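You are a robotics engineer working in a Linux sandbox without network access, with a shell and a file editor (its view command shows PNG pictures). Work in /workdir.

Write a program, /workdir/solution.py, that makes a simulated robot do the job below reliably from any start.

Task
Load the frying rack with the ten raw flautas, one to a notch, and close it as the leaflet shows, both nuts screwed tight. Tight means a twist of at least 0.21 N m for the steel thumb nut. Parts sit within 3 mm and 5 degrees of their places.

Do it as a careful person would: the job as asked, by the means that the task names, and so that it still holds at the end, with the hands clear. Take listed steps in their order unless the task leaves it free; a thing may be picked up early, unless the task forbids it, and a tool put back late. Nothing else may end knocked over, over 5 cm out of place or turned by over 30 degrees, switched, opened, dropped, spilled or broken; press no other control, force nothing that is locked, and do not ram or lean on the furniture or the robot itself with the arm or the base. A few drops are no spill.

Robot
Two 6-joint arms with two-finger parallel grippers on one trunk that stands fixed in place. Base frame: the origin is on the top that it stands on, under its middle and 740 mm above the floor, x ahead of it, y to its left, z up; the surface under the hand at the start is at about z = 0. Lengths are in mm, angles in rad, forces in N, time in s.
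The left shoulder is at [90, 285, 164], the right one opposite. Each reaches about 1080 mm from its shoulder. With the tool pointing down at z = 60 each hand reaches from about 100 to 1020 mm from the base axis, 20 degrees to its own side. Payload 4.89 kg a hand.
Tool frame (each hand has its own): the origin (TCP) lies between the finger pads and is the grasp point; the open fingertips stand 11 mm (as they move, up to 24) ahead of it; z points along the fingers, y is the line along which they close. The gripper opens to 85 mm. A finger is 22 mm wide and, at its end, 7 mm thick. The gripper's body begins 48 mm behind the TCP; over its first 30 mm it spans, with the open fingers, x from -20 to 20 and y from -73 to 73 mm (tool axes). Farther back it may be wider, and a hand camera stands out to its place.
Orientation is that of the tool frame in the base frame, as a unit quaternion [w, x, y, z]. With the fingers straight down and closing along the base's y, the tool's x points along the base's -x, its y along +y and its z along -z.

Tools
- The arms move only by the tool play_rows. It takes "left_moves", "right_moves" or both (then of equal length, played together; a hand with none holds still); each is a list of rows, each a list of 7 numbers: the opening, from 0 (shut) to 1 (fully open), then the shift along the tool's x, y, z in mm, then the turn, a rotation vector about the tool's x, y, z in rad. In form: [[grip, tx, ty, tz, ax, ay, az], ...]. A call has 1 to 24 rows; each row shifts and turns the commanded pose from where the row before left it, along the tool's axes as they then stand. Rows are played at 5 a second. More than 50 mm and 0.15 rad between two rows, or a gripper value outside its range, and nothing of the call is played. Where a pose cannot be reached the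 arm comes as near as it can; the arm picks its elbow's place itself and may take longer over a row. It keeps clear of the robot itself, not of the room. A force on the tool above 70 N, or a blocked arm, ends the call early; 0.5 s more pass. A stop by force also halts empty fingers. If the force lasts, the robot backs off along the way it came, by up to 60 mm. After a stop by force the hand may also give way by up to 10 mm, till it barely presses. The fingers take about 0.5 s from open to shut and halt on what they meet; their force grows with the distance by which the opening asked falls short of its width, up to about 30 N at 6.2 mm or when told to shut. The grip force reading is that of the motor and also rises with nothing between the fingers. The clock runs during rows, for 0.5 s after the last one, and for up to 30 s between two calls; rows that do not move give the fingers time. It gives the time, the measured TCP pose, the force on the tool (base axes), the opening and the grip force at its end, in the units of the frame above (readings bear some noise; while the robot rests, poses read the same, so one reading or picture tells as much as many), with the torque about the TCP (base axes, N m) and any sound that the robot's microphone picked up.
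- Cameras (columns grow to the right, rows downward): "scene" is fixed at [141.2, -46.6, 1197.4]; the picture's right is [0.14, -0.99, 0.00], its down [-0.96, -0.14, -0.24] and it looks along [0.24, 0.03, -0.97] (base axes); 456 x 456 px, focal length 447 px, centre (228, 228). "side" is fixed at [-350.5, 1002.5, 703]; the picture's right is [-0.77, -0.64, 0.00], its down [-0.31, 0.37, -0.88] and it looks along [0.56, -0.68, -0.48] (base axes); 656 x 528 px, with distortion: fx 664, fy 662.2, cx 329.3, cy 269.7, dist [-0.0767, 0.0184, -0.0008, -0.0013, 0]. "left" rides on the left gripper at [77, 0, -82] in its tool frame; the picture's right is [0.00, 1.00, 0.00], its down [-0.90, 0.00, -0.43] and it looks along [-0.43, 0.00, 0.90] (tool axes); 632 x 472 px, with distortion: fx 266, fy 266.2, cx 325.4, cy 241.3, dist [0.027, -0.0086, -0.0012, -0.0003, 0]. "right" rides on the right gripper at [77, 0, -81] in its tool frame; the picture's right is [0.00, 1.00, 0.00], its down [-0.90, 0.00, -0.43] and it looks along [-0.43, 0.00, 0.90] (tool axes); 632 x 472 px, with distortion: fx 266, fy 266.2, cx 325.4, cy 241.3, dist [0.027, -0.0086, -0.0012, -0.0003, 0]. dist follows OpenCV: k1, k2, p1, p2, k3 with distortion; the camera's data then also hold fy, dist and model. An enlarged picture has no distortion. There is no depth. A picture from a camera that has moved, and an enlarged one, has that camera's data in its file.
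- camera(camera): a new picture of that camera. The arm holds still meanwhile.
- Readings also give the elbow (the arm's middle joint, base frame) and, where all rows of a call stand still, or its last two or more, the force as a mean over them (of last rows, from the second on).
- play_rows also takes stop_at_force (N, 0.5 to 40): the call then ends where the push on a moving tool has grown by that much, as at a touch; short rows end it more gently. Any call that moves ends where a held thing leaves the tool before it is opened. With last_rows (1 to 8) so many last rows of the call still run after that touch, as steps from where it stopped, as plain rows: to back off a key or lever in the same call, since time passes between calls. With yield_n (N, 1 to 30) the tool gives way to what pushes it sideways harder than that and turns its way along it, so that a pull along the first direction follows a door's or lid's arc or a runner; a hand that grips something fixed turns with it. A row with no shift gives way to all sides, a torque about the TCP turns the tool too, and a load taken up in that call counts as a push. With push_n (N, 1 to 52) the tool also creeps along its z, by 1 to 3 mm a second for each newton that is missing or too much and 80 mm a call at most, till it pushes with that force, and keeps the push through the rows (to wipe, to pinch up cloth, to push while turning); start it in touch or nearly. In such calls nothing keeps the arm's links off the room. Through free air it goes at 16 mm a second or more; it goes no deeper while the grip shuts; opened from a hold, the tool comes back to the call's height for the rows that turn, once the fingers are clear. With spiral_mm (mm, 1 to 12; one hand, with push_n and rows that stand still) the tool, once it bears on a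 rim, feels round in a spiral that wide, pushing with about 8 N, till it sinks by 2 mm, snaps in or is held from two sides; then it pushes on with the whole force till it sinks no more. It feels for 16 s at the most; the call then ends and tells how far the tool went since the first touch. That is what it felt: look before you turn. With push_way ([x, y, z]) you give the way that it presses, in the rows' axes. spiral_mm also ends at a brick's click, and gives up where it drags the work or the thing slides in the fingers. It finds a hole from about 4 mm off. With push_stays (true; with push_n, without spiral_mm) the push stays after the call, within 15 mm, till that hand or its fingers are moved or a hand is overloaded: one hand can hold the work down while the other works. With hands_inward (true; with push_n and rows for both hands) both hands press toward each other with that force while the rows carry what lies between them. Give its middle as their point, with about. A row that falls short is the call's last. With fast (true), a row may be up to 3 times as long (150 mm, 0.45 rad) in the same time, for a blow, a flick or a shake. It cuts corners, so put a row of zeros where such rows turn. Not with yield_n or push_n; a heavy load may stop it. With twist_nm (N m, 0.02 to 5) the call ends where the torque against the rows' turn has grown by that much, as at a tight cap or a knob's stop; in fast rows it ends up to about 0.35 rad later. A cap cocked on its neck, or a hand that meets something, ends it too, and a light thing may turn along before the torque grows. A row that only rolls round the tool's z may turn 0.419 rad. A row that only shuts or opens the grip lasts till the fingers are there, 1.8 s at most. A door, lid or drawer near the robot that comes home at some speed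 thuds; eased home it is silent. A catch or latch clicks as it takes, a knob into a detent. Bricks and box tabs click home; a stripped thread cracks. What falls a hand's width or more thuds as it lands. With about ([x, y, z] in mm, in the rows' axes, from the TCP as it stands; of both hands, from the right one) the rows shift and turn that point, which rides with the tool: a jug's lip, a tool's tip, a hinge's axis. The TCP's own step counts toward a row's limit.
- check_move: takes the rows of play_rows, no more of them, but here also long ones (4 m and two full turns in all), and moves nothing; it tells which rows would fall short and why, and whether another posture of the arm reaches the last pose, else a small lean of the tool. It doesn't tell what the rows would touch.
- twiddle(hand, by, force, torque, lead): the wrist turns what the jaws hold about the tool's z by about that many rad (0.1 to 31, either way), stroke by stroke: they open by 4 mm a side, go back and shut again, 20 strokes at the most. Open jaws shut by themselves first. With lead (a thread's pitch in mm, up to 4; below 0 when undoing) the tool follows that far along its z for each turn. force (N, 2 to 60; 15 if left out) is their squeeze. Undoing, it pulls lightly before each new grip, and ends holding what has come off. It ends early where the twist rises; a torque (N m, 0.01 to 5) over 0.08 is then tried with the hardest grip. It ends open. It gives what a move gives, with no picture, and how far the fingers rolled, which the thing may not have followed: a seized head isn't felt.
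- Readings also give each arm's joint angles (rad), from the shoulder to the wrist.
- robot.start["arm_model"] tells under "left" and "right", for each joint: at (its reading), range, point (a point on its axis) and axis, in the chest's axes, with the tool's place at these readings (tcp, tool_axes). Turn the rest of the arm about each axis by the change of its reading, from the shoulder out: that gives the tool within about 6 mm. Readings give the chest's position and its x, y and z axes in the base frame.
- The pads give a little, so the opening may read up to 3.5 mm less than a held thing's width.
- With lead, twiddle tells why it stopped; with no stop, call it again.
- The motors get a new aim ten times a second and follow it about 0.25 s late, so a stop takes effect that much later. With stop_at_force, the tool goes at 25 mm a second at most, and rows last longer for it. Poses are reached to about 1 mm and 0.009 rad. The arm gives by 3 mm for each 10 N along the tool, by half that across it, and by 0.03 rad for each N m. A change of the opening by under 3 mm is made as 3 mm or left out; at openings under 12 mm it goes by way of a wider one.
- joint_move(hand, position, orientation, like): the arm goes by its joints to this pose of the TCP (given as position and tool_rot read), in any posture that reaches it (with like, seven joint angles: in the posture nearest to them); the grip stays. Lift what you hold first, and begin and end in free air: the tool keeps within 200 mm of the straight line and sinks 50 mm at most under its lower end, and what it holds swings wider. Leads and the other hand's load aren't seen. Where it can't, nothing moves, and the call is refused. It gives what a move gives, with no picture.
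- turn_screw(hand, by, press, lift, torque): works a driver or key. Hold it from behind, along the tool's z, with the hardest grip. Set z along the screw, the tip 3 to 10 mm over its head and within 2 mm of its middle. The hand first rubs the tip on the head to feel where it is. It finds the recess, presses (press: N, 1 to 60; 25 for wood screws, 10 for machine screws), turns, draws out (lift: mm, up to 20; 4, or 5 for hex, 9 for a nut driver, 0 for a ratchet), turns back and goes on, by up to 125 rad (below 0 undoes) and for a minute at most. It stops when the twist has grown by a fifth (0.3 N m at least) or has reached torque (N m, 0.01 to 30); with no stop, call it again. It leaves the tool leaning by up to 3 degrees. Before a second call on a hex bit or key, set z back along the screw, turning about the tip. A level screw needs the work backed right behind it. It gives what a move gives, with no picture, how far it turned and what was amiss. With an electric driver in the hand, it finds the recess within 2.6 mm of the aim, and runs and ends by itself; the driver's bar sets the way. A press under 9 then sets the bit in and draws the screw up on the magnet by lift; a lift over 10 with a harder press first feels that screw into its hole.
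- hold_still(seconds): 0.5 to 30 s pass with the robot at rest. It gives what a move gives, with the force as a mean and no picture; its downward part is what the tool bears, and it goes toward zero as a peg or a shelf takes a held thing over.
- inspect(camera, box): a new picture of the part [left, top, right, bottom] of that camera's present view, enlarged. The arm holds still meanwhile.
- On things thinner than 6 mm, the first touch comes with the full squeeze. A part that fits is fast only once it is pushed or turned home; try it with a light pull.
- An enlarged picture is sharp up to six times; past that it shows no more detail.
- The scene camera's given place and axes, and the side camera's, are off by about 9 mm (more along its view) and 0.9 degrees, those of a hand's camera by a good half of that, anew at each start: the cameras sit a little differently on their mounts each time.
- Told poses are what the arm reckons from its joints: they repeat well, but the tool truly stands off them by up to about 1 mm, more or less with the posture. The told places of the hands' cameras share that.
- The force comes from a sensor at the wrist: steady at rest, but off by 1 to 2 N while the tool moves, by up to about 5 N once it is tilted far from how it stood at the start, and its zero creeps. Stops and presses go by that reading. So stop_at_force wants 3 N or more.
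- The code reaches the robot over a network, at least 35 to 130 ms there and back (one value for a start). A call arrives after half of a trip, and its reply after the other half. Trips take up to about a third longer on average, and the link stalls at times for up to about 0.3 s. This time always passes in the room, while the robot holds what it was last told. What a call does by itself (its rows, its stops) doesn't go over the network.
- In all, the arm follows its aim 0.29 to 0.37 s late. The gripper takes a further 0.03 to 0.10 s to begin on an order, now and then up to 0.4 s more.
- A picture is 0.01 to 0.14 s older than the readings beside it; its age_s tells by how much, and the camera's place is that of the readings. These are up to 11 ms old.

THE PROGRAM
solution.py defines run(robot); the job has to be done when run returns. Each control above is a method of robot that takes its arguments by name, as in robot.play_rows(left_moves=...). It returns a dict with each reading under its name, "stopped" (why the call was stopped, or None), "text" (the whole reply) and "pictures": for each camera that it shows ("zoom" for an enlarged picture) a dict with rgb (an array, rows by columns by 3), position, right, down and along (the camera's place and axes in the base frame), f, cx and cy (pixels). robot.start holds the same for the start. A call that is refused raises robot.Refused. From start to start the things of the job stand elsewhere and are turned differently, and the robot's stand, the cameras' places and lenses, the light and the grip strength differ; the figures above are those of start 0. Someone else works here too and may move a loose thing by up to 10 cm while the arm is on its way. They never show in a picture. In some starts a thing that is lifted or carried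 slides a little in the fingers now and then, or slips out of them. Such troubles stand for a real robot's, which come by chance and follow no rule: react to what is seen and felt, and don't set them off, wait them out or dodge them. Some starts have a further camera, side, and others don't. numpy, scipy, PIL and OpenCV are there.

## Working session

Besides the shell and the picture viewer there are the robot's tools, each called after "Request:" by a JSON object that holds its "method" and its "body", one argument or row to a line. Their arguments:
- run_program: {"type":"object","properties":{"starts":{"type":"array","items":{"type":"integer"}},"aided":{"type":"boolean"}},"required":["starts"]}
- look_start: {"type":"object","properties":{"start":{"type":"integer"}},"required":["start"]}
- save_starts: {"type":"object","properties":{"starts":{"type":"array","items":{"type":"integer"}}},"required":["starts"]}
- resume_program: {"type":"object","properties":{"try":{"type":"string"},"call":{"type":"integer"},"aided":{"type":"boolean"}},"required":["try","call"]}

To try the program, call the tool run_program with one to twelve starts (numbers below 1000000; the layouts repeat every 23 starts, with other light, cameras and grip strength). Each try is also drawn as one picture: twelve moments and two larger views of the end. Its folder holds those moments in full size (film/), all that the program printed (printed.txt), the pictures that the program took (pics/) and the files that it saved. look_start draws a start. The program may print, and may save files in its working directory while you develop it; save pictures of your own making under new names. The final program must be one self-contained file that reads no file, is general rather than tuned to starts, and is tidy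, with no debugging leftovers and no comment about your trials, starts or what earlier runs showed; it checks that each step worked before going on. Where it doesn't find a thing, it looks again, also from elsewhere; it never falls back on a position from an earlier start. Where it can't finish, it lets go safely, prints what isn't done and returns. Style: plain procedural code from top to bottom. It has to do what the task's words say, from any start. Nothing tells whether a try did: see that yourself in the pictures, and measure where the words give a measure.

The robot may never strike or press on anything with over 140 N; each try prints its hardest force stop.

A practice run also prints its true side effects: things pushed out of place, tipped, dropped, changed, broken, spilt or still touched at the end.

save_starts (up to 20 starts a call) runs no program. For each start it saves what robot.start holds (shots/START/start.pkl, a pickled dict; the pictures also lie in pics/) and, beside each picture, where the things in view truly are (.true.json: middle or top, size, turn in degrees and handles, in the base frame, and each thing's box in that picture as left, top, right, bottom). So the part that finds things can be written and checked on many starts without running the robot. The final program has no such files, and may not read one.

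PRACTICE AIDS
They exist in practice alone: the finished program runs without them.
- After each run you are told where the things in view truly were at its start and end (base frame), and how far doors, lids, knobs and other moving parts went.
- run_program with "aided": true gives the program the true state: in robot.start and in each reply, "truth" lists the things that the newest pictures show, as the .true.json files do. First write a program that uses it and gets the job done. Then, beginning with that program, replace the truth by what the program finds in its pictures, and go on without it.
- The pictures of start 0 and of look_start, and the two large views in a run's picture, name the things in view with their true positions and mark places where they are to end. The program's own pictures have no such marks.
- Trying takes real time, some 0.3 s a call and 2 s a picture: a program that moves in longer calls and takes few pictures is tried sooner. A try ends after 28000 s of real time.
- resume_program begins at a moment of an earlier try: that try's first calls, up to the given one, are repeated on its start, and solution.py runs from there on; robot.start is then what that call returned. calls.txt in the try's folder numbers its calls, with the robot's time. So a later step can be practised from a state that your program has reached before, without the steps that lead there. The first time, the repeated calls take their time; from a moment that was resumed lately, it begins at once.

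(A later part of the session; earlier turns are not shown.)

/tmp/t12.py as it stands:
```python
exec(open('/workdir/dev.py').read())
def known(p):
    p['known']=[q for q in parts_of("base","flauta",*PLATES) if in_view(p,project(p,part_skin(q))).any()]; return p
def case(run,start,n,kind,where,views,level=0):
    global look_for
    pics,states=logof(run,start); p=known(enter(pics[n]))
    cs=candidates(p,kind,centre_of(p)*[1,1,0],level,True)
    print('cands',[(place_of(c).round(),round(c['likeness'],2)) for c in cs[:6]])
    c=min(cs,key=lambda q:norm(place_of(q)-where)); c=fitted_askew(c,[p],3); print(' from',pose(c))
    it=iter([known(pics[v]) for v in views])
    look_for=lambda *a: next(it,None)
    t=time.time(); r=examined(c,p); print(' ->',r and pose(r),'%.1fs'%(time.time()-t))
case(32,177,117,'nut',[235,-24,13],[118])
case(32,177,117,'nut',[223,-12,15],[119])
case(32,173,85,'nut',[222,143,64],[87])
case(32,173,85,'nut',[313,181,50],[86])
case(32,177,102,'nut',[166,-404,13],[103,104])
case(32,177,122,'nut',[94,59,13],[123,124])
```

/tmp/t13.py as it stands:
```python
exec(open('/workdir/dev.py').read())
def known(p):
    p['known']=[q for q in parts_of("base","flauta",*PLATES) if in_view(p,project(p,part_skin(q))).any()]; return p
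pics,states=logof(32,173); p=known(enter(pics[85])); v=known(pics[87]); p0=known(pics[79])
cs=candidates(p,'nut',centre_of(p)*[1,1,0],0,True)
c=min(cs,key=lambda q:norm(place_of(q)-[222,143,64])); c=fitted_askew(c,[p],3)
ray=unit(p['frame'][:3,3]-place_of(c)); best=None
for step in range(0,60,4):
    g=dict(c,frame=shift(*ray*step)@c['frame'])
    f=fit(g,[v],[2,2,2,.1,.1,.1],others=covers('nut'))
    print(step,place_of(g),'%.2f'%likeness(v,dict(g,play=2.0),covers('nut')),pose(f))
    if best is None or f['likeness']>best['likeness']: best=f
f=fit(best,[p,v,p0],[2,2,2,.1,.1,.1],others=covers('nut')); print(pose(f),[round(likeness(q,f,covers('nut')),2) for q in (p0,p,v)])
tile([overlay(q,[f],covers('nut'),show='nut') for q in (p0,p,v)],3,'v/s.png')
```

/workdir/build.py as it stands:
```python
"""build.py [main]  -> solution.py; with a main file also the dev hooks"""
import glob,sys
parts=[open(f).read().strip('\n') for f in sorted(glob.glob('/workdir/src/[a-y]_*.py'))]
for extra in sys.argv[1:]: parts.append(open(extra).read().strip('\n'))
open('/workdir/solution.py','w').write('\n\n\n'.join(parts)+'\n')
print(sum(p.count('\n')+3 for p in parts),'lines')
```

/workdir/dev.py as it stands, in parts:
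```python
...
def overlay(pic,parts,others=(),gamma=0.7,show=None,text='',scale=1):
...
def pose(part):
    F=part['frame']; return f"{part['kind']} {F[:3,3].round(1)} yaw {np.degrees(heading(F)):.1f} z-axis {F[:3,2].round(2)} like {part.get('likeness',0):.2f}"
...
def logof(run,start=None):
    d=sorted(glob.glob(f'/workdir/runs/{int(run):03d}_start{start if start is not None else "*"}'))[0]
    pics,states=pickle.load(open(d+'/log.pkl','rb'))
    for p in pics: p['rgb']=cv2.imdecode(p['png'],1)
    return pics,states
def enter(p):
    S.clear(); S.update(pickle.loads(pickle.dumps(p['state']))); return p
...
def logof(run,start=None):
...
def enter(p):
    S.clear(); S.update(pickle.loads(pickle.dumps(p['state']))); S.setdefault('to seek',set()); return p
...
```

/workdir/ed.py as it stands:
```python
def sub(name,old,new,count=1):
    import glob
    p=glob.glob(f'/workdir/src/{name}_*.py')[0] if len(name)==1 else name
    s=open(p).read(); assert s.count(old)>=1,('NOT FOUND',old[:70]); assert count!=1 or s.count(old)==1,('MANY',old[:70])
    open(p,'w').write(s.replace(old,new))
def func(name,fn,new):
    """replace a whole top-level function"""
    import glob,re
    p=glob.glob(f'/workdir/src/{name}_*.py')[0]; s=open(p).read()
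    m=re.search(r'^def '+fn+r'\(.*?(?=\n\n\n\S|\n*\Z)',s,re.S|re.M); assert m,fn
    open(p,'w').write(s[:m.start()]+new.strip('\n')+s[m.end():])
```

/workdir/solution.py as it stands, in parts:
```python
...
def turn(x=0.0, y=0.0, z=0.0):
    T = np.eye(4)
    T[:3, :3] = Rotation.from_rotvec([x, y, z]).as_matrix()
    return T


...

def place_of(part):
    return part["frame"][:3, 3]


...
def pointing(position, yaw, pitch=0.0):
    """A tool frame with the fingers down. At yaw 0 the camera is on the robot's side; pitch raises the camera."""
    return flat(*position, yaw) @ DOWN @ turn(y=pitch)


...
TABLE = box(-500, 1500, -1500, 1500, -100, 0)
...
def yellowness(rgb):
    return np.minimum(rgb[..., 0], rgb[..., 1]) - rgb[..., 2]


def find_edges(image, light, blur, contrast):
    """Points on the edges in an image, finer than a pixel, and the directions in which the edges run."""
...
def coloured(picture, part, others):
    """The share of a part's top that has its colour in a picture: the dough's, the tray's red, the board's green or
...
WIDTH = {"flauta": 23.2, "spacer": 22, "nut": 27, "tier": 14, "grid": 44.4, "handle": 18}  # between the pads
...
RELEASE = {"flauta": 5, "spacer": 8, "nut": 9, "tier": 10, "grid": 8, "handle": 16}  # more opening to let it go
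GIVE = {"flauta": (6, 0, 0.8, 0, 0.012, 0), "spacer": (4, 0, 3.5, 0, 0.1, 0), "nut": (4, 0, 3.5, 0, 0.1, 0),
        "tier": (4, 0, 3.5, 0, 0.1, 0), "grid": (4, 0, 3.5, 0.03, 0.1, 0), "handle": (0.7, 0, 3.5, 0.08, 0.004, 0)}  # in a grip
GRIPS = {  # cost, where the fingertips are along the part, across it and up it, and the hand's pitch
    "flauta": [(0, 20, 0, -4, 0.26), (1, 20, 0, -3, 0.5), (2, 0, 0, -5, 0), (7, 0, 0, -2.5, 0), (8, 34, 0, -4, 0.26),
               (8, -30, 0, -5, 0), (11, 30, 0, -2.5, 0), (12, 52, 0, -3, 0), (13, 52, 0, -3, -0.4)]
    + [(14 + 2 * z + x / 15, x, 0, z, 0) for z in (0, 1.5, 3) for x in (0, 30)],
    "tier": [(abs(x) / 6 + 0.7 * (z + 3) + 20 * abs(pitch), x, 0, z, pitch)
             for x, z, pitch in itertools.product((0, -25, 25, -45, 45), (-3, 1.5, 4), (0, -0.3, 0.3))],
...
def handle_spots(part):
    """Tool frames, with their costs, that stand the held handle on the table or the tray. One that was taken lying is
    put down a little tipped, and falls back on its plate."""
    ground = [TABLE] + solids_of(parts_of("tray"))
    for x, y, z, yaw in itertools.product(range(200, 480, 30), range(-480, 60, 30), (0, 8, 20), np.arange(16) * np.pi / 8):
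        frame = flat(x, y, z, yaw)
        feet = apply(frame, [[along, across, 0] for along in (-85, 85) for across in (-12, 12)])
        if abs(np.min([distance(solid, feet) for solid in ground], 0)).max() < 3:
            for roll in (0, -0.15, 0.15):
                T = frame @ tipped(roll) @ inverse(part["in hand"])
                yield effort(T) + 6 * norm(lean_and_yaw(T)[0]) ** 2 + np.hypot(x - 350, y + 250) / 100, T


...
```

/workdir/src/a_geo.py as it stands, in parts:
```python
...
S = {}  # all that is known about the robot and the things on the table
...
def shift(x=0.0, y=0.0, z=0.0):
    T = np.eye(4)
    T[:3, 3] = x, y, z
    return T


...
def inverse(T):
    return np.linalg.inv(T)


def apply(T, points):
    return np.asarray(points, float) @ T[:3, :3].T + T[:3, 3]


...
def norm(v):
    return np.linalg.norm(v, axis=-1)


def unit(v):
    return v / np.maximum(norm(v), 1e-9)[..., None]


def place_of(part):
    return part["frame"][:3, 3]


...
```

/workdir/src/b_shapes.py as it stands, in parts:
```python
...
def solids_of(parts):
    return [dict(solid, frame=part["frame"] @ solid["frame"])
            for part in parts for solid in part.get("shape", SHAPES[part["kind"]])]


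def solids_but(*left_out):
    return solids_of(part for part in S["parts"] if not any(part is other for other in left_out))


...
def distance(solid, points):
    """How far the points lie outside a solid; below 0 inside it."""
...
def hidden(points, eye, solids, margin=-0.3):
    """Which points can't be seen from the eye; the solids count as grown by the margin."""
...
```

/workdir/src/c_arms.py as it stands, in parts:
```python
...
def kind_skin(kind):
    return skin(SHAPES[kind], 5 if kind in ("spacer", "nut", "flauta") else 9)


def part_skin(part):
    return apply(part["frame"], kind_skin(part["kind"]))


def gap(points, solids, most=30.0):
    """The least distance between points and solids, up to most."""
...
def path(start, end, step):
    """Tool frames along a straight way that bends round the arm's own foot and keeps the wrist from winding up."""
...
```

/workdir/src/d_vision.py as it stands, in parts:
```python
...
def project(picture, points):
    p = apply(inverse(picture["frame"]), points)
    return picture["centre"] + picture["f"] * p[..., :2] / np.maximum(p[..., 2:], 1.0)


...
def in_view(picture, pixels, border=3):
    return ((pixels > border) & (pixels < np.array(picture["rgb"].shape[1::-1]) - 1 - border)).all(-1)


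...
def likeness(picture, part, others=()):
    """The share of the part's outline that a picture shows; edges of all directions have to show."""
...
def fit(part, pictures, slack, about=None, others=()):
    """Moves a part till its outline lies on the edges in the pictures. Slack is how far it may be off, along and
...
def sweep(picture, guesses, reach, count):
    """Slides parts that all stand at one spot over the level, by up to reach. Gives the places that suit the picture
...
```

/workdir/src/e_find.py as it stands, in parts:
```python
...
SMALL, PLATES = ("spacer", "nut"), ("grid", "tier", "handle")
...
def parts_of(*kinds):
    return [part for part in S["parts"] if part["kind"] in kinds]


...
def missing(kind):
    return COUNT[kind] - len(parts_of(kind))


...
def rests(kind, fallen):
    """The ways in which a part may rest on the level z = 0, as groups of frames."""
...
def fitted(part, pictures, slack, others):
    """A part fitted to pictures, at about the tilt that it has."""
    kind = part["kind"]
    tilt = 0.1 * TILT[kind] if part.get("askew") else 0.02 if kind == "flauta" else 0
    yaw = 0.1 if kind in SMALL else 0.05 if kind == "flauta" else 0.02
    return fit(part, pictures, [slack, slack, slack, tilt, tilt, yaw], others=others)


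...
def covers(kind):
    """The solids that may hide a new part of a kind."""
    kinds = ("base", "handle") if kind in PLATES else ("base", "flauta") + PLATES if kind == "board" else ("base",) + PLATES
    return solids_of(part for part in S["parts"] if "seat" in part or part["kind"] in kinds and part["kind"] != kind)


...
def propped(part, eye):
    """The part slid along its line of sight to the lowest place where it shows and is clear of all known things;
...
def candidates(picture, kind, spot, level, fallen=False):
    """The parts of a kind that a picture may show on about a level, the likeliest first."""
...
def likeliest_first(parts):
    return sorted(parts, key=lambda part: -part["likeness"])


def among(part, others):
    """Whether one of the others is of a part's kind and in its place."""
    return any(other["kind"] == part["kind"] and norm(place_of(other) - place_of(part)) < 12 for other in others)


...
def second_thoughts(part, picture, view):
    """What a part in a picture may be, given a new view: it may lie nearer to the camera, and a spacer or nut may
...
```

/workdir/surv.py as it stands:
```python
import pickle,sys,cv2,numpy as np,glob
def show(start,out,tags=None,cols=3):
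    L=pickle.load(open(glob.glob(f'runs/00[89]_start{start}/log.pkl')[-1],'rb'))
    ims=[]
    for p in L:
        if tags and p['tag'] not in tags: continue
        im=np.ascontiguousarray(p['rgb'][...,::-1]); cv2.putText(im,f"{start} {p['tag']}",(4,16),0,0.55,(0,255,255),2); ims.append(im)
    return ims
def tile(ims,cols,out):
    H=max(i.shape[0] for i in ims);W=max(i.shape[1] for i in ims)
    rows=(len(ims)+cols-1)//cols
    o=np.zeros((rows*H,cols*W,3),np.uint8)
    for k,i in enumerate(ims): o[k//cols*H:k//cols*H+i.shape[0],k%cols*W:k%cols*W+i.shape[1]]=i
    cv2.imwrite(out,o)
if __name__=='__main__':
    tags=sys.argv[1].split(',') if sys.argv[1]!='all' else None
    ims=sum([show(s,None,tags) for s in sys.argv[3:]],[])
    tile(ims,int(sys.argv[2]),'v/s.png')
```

View /workdir/v/s.png

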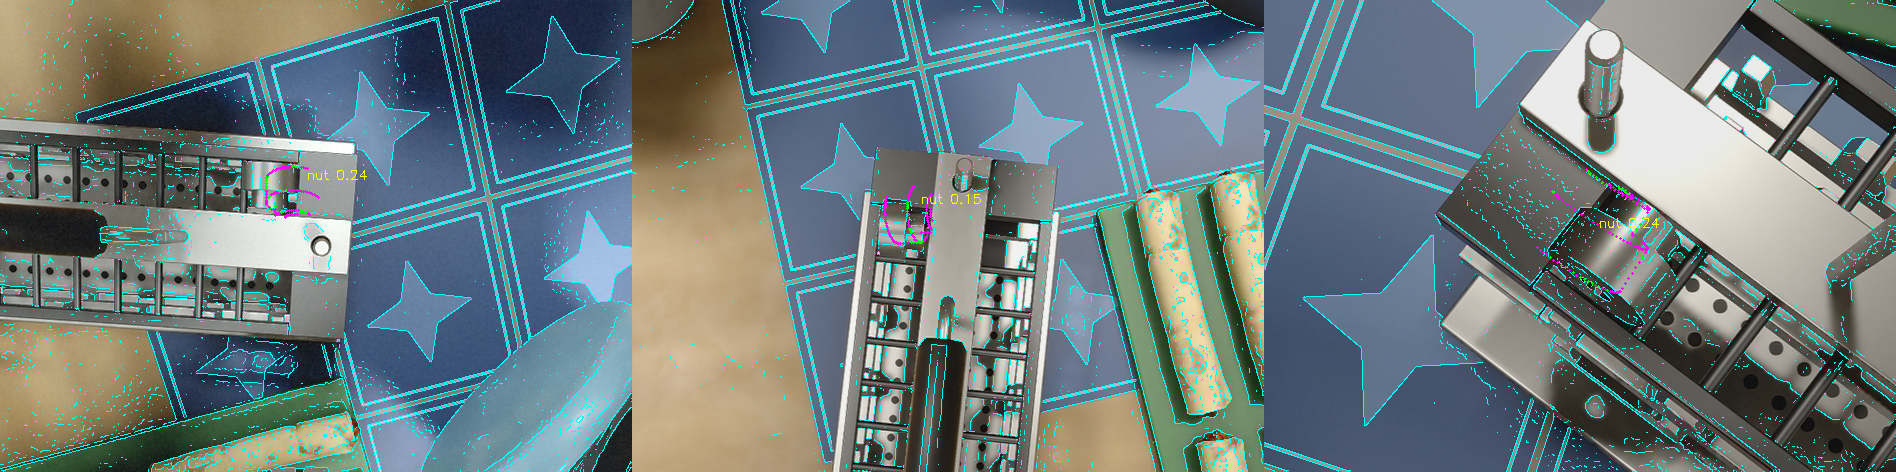

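```bash
cd /workdir; cat >> /tmp/t13.py <<'EOF'
r=least_squares(lambda x: np.concatenate([project(q,x)-uv for q,uv in ((p0,[272,178]),(p,[262,226]),(v,[345,262]))]),[220,140,90]); print(r.x,r.fun, apply(inverse(S['rack']['frame']),r.x))
g=fit(dict(c,frame=shift(*r.x-place_of(c))@c['frame']),[p,v,p0],[2,2,2,.1,.1,.1],others=covers('nut')); print(pose(g),[round(likeness(q,g,covers('nut')),2) for q in (p0,p,v)])
print('room',gap(part_skin(g),solids_but()))
for q in (p0,p,v): q.pop('known'); q.pop('edges')
print([round(likeness(q,g,covers('nut')),2) for q in (p0,p,v)])
tile([overlay(q,[g],covers('nut'),show='nut') for q in (p0,p,v)],3,'v/s.png')
EOF
python3 /tmp/t13.py | tail -4
```

```text
[228.8 134.1  95.7] [ 0.44 -0.18  0.5  -1.01  0.5   0.49] [-96.94 -29.97  95.65]
nut [229.5 133.8  92.4] yaw -19.9 z-axis [-0.33 -0.94  0.01] like 0.36 [0.36, 0.55, 0.69]
room -0.6968209294676093
[0.59, 0.67, 0.8]
```

View /workdir/v/s.png

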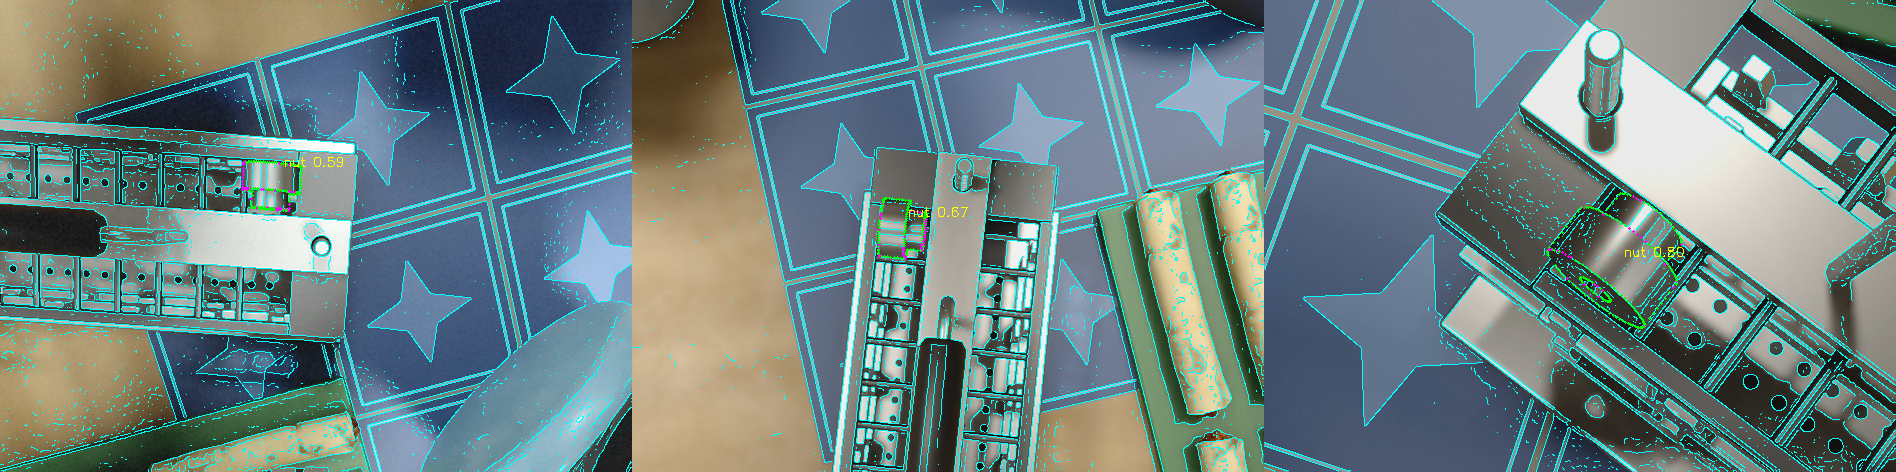

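```bash
cd /workdir; python3 - <<'EOF'
import sys; sys.path.insert(0,'/workdir')
from ed import *
func('e','second_thoughts','''def second_thoughts(part, picture, view):
    """What a part in a picture may be, given a new view: it may lie nearer to the camera, and a spacer or nut may
    rest in another way."""
    kind, place = part["kind"], place_of(part)
    ray = unit(picture["frame"][:3, 3] - place)
    if kind not in SMALL:
        nearer = [dict(part, frame=shift(*ray * step) @ part["frame"]) for step in range(0, 100, 3)]
        best = max(nearer, key=lambda guess: likeness(view, dict(guess, play=2.0), covers(kind)))
        return [part] if among(best, [part]) else [part, best]
    others = [other for rise in (0, 30) for other in candidates(view, kind, place * [1, 1, 0], place[2] - 14 + rise)]
    return [part] + likeliest_first(other for other in others if norm(np.cross(place_of(other) - place, ray)) < 25)[:2]
''')
EOF
python3 /tmp/t12.py | grep -v cands
```

```text
 from nut [235.2 -22.1  12.7] yaw 0.2 z-axis [1. 0. 0.] like 0.45
 -> nut [225.2  -9.3  12.6] yaw -90.3 z-axis [-0.01 -1.    0.  ] like 0.66 4.6s
 from nut [225.4 -12.6  17. ] yaw -0.1 z-axis [0. 0. 1.] like 0.26
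 -> nut [225.1  -9.5  15.2] yaw -3.4 z-axis [-0.01 -1.    0.02] like 0.74 3.8s
 from nut [218.  146.5  64.9] yaw -29.5 z-axis [-0.32 -0.94  0.09] like 0.62
 -> None 5.6s
 from nut [313.2 181.9  49.8] yaw 98.7 z-axis [0.29 0.92 0.25] like 0.65
 -> None 3.0s
 from nut [ 165.8 -404.5   11.7] yaw 0.1 z-axis [0. 0. 1.] like 0.55
 -> nut [ 164.6 -405.2    7.2] yaw 0.0 z-axis [ 0. -0. -1.] like 0.62 11.0s
 from nut [33.2  2.2 13.6] yaw 0.0 z-axis [0. 0. 1.] like 0.27
 -> None 1.1s
```

```bash
cd /workdir; cat > /tmp/t14.py <<'EOF'
exec(open('/workdir/dev.py').read())
def known(p):
    p['known']=[q for q in parts_of("base","flauta",*PLATES) if in_view(p,project(p,part_skin(q))).any()]; return p
pics,states=logof(32,173); p=known(enter(pics[85])); v=known(pics[87]); p0=known(pics[79])
for q,name in ((v,'87'),(p0,'79'),(p,'85')):
  for level in (51,81):
    tile_=np.array([218,146,level])
    rough=likeliest_first(r for g in rests('nut',True) for r in sweep(q,[dict(kind='nut',frame=shift(*tile_)@T) for T in g],62,5))
    print(name,level)
    for r in rough[:5]:
        pr=propped(r,q['frame'][:3,3])
        print('   ',pose(r),'|',pr and pose(fitted(pr,[q],1.5,covers('nut'))))
EOF
python3 /tmp/t14.py
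```

```text
87 51
    nut [228.  145.   64.5] yaw 165.0 z-axis [-0.97  0.26  0.  ] like 0.66 | nut [226.2 155.8  23.7] yaw 157.8 z-axis [-0.93  0.38  0.  ] like 0.33
    nut [235.  143.   64.5] yaw -15.0 z-axis [ 0.97 -0.26  0.  ] like 0.64 | nut [236.6 152.4  21.3] yaw -19.1 z-axis [ 0.94 -0.33  0.  ] like 0.28
    nut [241.  123.   64.5] yaw 75.0 z-axis [0.26 0.97 0.  ] like 0.61 | nut [240.8 121.5  86.7] yaw 71.3 z-axis [0.32 0.95 0.  ] like 0.32
    nut [237.  109.   65.7] yaw 60.0 z-axis [0.43 0.74 0.51] like 0.60 | nut [236.3 114.6  24.9] yaw 64.3 z-axis [0.37 0.78 0.51] like 0.21
    nut [216.  145.   64.5] yaw -120.0 z-axis [-0.5  -0.87  0.  ] like 0.58 | None
87 81
    nut [229.  133.   94.5] yaw -105.0 z-axis [-0.26 -0.97  0.  ] like 0.78 | nut [227.2 146.7  29.1] yaw -102.2 z-axis [-0.21 -0.98  0.  ] like 0.33
    nut [208.  146.   94.5] yaw 60.0 z-axis [0.5  0.87 0.  ] like 0.65 | nut [208.4 144.3 100.2] yaw 61.6 z-axis [0.48 0.88 0.  ] like 0.16
    nut [227.  140.   94.5] yaw 165.0 z-axis [-0.97  0.26  0.  ] like 0.65 | nut [228.  146.9  62.2] yaw 169.1 z-axis [-0.98  0.19  0.  ] like 0.37
    nut [236.  106.   95.7] yaw 60.0 z-axis [0.43 0.74 0.51] like 0.65 | nut [235.2 115.   24.9] yaw 67.8 z-axis [0.32 0.8  0.51] like 0.25
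    nut [231.  134.   95.7] yaw -90.0 z-axis [-0.   -0.86  0.51] like 0.63 | nut [232.  152.3  31.8] yaw -86.2 z-axis [ 0.06 -0.86  0.51] like 0.10
79 51
    nut [180.  170.   64.5] yaw 90.0 z-axis [0. 1. 0.] like 0.68 | nut [174.7 170.9  14.4] yaw 90.1 z-axis [-0.  1.  0.] like 0.09
    nut [175.  157.   64.5] yaw -90.0 z-axis [-0. -1.  0.] like 0.67 | nut [170.  158.6  13.3] yaw -90.0 z-axis [-0. -1.  0.] like 0.20
    nut [176.  157.   64.5] yaw -90.0 z-axis [-0. -1.  0.] like 0.67 | nut [170.2 158.6  13.3] yaw -90.0 z-axis [ 0. -1.  0.] like 0.17
    nut [171.  170.   64.5] yaw 90.0 z-axis [0. 1. 0.] like 0.67 | nut [164.3 170.9  14.5] yaw 90.1 z-axis [-0.  1.  0.] like 0.09
    nut [161.  170.   64.5] yaw 90.0 z-axis [0. 1. 0.] like 0.67 | nut [152.7 170.9  14.5] yaw 90.1 z-axis [-0.  1.  0.] like 0.09
79 81
    nut [182.  170.   94.5] yaw 90.0 z-axis [0. 1. 0.] like 0.65 | nut [173.1 170.9  14.4] yaw 90.1 z-axis [-0.  1.  0.] like 0.09
    nut [159.  170.   94.5] yaw 90.0 z-axis [0. 1. 0.] like 0.64 | nut [144.  170.9  14.4] yaw 90.1 z-axis [-0.  1.  0.] like 0.09
    nut [167.  170.   94.5] yaw 90.0 z-axis [0. 1. 0.] like 0.64 | nut [154.  170.9  14.5] yaw 90.1 z-axis [-0.  1.  0.] like 0.09
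    nut [221.  100.   94.5] yaw 180.0 z-axis [-1.  0.  0.] like 0.60 | nut [222.4  83.2  14.5] yaw 179.9 z-axis [-1.  0.  0.] like 0.09
    nut [232.  133.   94.5] yaw -105.0 z-axis [-0.26 -0.97  0.  ] like 0.59 | nut [234.  130.2  47.9] yaw -106.9 z-axis [-0.29 -0.96  0.  ] like 0.40
85 51
    nut [223.  134.   64.5] yaw -105.0 z-axis [-0.26 -0.97  0.  ] like 0.68 | nut [222.8 133.7  62.1] yaw -106.7 z-axis [-0.29 -0.96  0.  ] like 0.45
    nut [270.  173.   64.5] yaw -105.0 z-axis [-0.26 -0.97  0.  ] like 0.56 | nut [263.4 176.5  22.1] yaw -96.7 z-axis [-0.12 -0.99  0.  ] like 0.19
    nut [261.  127.   64.5] yaw 75.0 z-axis [0.26 0.97 0.  ] like 0.56 | nut [263.9 126.9  75.4] yaw 70.4 z-axis [0.34 0.94 0.  ] like 0.28
    nut [265.  197.   64.5] yaw -105.0 z-axis [-0.26 -0.97  0.  ] like 0.56 | nut [263.6 198.3  49.8] yaw -111.3 z-axis [-0.36 -0.93  0.  ] like 0.24
    nut [261.  176.   64.5] yaw -105.0 z-axis [-0.26 -0.97  0.  ] like 0.55 | nut [258.7 180.2  21.3] yaw -115.4 z-axis [-0.43 -0.9   0.  ] like 0.27
85 81
    nut [230.  134.   94.5] yaw -105.0 z-axis [-0.26 -0.97  0.  ] like 0.68 | nut [222.6 133.7  61.9] yaw -106.6 z-axis [-0.29 -0.96  0.  ] like 0.37
    nut [170.  156.   94.5] yaw -105.0 z-axis [-0.26 -0.97  0.  ] like 0.58 | nut [131.  163.6  14.3] yaw -95.7 z-axis [-0.1 -1.   0. ] like 0.32
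    nut [265.  128.   94.5] yaw 75.0 z-axis [0.26 0.97 0.  ] like 0.56 | nut [264.1 126.9  77.3] yaw 70.3 z-axis [0.34 0.94 0.  ] like 0.27
    nut [275.  138.   94.5] yaw -105.0 z-axis [-0.26 -0.97  0.  ] like 0.55 | nut [275.4 138.8 108. ] yaw -108.9 z-axis [-0.32 -0.95  0.  ] like 0.33
    nut [272.  170.   94.5] yaw -105.0 z-axis [-0.26 -0.97  0.  ] like 0.55 | nut [262.  178.2  21.8] yaw -102.4 z-axis [-0.22 -0.98  0.  ] like 0.22
```

```bash
cd /workdir; python3 - <<'EOF'
import sys; sys.path.insert(0,'/workdir')
from ed import *
func('e','propped','''def propped(part, eye):
    """The part slid along its line of sight to where it shows and rests on the table or on known things; None if it
    is one of those."""
    def near(solids):
        return [solid for solid in solids if distance(solid, frames[:, :3, 3]).min() < norm(points).max()]

    def free(i):
        return shows[i] and gap(apply(frames[i], points), solids, 0.0) > -1.9

    kind, ray, points = part["kind"], eye - place_of(part), kind_skin(part["kind"])
    rises = np.arange(8 if kind == "flauta" and missing("board") else 0, 101, 2) - part_skin(part)[:, 2].min()
    frames = np.array([shift(*ray * rise / ray[2]) @ part["frame"] for rise in rises])
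    cores = np.array([apply(frame, points[::4] / 2) for frame in frames])
    for peer in near(solids_of(parts_of(*SMALL) if kind in SMALL else parts_of(kind))):
        if np.mean(distance(peer, cores) < 0, 1).max() > 0.5:
            return None
    shows, solids = ~hidden(frames[:, :3, 3] + 11 * unit(ray), eye, solids_but()), near(solids_but())
    i = next(filter(free, range(abs(rises).argmin(), len(rises))), None)
    while i and free(i - 1):
        i -= 1
    return None if i is None else dict(part, frame=frames[i])
''')
EOF
python3 /tmp/t12.py; ls /tmp/t*.py; head -30 /tmp/t5.py /tmp/t6.py /tmp/t7.py 2>/dev/null | cut -c1-200 | head -70
```

```text
cands [(array([236.,  -2.,  14.]), 0.44), (array([223.,  -7.,  14.]), 0.4), (array([341., -47.,  22.]), 0.38), (array([349.,  46.,  21.]), 0.36), (array([235., -17.,  14.]), 0.36), (array([227.,  -1.,  15.]), 0.33)]
 from nut [235.2 -22.1  12.7] yaw 0.2 z-axis [1. 0. 0.] like 0.45
 -> nut [225.2  -9.3  12.6] yaw -90.3 z-axis [-0.01 -1.    0.  ] like 0.66 4.6s
cands [(array([236.,  -2.,  14.]), 0.44), (array([223.,  -7.,  14.]), 0.4), (array([341., -47.,  22.]), 0.38), (array([349.,  46.,  21.]), 0.36), (array([235., -17.,  14.]), 0.36), (array([227.,  -1.,  15.]), 0.33)]
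 from nut [225.4 -12.6  17. ] yaw -0.1 z-axis [0. 0. 1.] like 0.26
 -> nut [225.1  -9.5  15.2] yaw -3.4 z-axis [-0.01 -1.    0.02] like 0.74 3.8s
cands [(array([313., 181.,  50.]), 0.45), (array([221., 144.,  64.]), 0.42), (array([330., 174.,  61.]), 0.35), (array([206., 283.,  15.]), 0.31), (array([338., 176.,  88.]), 0.31), (array([234., 305.,  13.]), 0.3)]
 from nut [218.  146.5  64.9] yaw -29.5 z-axis [-0.32 -0.94  0.09] like 0.62
 -> nut [229.4 133.8  92.5] yaw -108.9 z-axis [-0.32 -0.95  0.  ] like 0.53 5.6s
cands [(array([313., 181.,  50.]), 0.45), (array([221., 144.,  64.]), 0.42), (array([330., 174.,  61.]), 0.35), (array([206., 283.,  15.]), 0.31), (array([338., 176.,  88.]), 0.31), (array([234., 305.,  13.]), 0.3)]
 from nut [313.2 181.9  49.8] yaw 98.7 z-axis [0.29 0.92 0.25] like 0.65
 -> None 3.0s
cands [(array([ 164., -405.,    6.]), 0.63), (array([ 166., -404.,   13.]), 0.55), (array([ 160., -409.,   14.]), 0.4), (array([ 166., -404.,   14.]), 0.34), (array([  94., -477.,   13.]), 0.33), (array([ 122., -403.,   14.]), 0.26)]
 from nut [ 165.8 -404.5   11.7] yaw 0.1 z-axis [0. 0. 1.] like 0.55
 -> nut [ 164.6 -405.2    7.2] yaw 0.0 z-axis [ 0. -0. -1.] like 0.62 11.7s
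cands [(array([ -58., -155.,   14.]), 0.34), (array([ -58., -147.,   14.]), 0.34), (array([-30., -31.,  14.]), 0.29), (array([  1., -20.,  14.]), 0.29), (array([33.,  2., 14.]), 0.27), (array([  8., -32.,  15.]), 0.27)]
 from nut [33.2  2.2 13.6] yaw 0.0 z-axis [0. 0. 1.] like 0.27
 -> None 1.2s
/tmp/t1.py
/tmp/t10.py
/tmp/t11.py
/tmp/t12.py
/tmp/t13.py
/tmp/t14.py
/tmp/t2.py
/tmp/t3.py
/tmp/t4.py
/tmp/t5.py
/tmp/t6.py
/tmp/t7.py
/tmp/t8.py
/tmp/t9.py
/tmp/t_motion.py
==> /tmp/t5.py <==
exec(open('/workdir/dev.py').read())
pics,st=logof(25,151)
keys=sorted(st)
reachable=lambda *a: True
for k in keys:
    S.clear(); S.update(pickle.loads(pickle.dumps(st[k]))); 
    left=steps_left()
    if not left or left[0][0]!='flauta' or not loose('flauta') or S['held']: continue
    seat=left[0][1]; part=loose('flauta')[0]; S['hand']='left'; S['held']=part
    out=[]
    for cost,x,z,pitch in GRIPS['flauta']:
        part['in hand']=inverse(pointing([x,0,z],0,pitch)@shift(z=-fingertip(23.2)))
        best=-99
        for a in (0,np.pi):
            goal=S['rack']['frame']@seat@turn(z=a)@inverse(part['in hand'])
            best=max(best,clearance(goal,WIDTH['flauta']+RELEASE['flauta'],obstacles())+1)
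        out.append(best)
    print(k,seat[:3,3],np.round(out,1))
print(GRIPS['flauta'])

==> /tmp/t6.py <==
exec(open('/workdir/dev.py').read())
pics,_=logof(26,141); p=enter(pics[21]); add_board(361,370,0)
spot=centre_of(p)*[1,1,0]
f=candidates(p,'flauta',spot,8)
d=[]
for q in f:
    if has_room(q,8) and not among(q,d): d.append(q)
for q in d[:3]: print(pose(q))
b=fitted_askew(d[0],[p,pics[22]],6); print(pose(b),b['askew'],b['frame'][:3,0],has_room(b,4.5))
for ks,sl in (([23],4),([23,24],1.5)):
    b=fitted(b,[pics[k] for k in ks],sl,solids_but()); print('      refit',ks,pose(b),b['frame'][:3,0])

==> /tmp/t7.py <==
exec(open('/workdir/dev.py').read())
sys.path.insert(0,'/tmp')
exec(open('/tmp/t4.py').read().split("if __name__")[0].split("\n",1)[1])
pics,st=logof(27,163); enter(pics[104])
print([pose(q) for q in loose('flauta') if place_of(q)[2]>30])
q=dict(kind='flauta',frame=flat(391,155.5,37.9,np.radians(4.1))); S['parts'].append(q); S['hand']='left'
out=[]
for (cost,tips,width),tight in itertools.product(grips(q),(False,True)):
    grip=raised(tips,2.2+11*abs(tips[2,0]))@shift(z=-fingertip(width)); op=width+(5.5 if tight else 14)
    r=way_in([grip],op,obstacles(q))
    if r>-1 and effort(grip)<50: print(cost,tight,round(r,1),apply(inverse(q['frame']),tips[:3,3]))
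```

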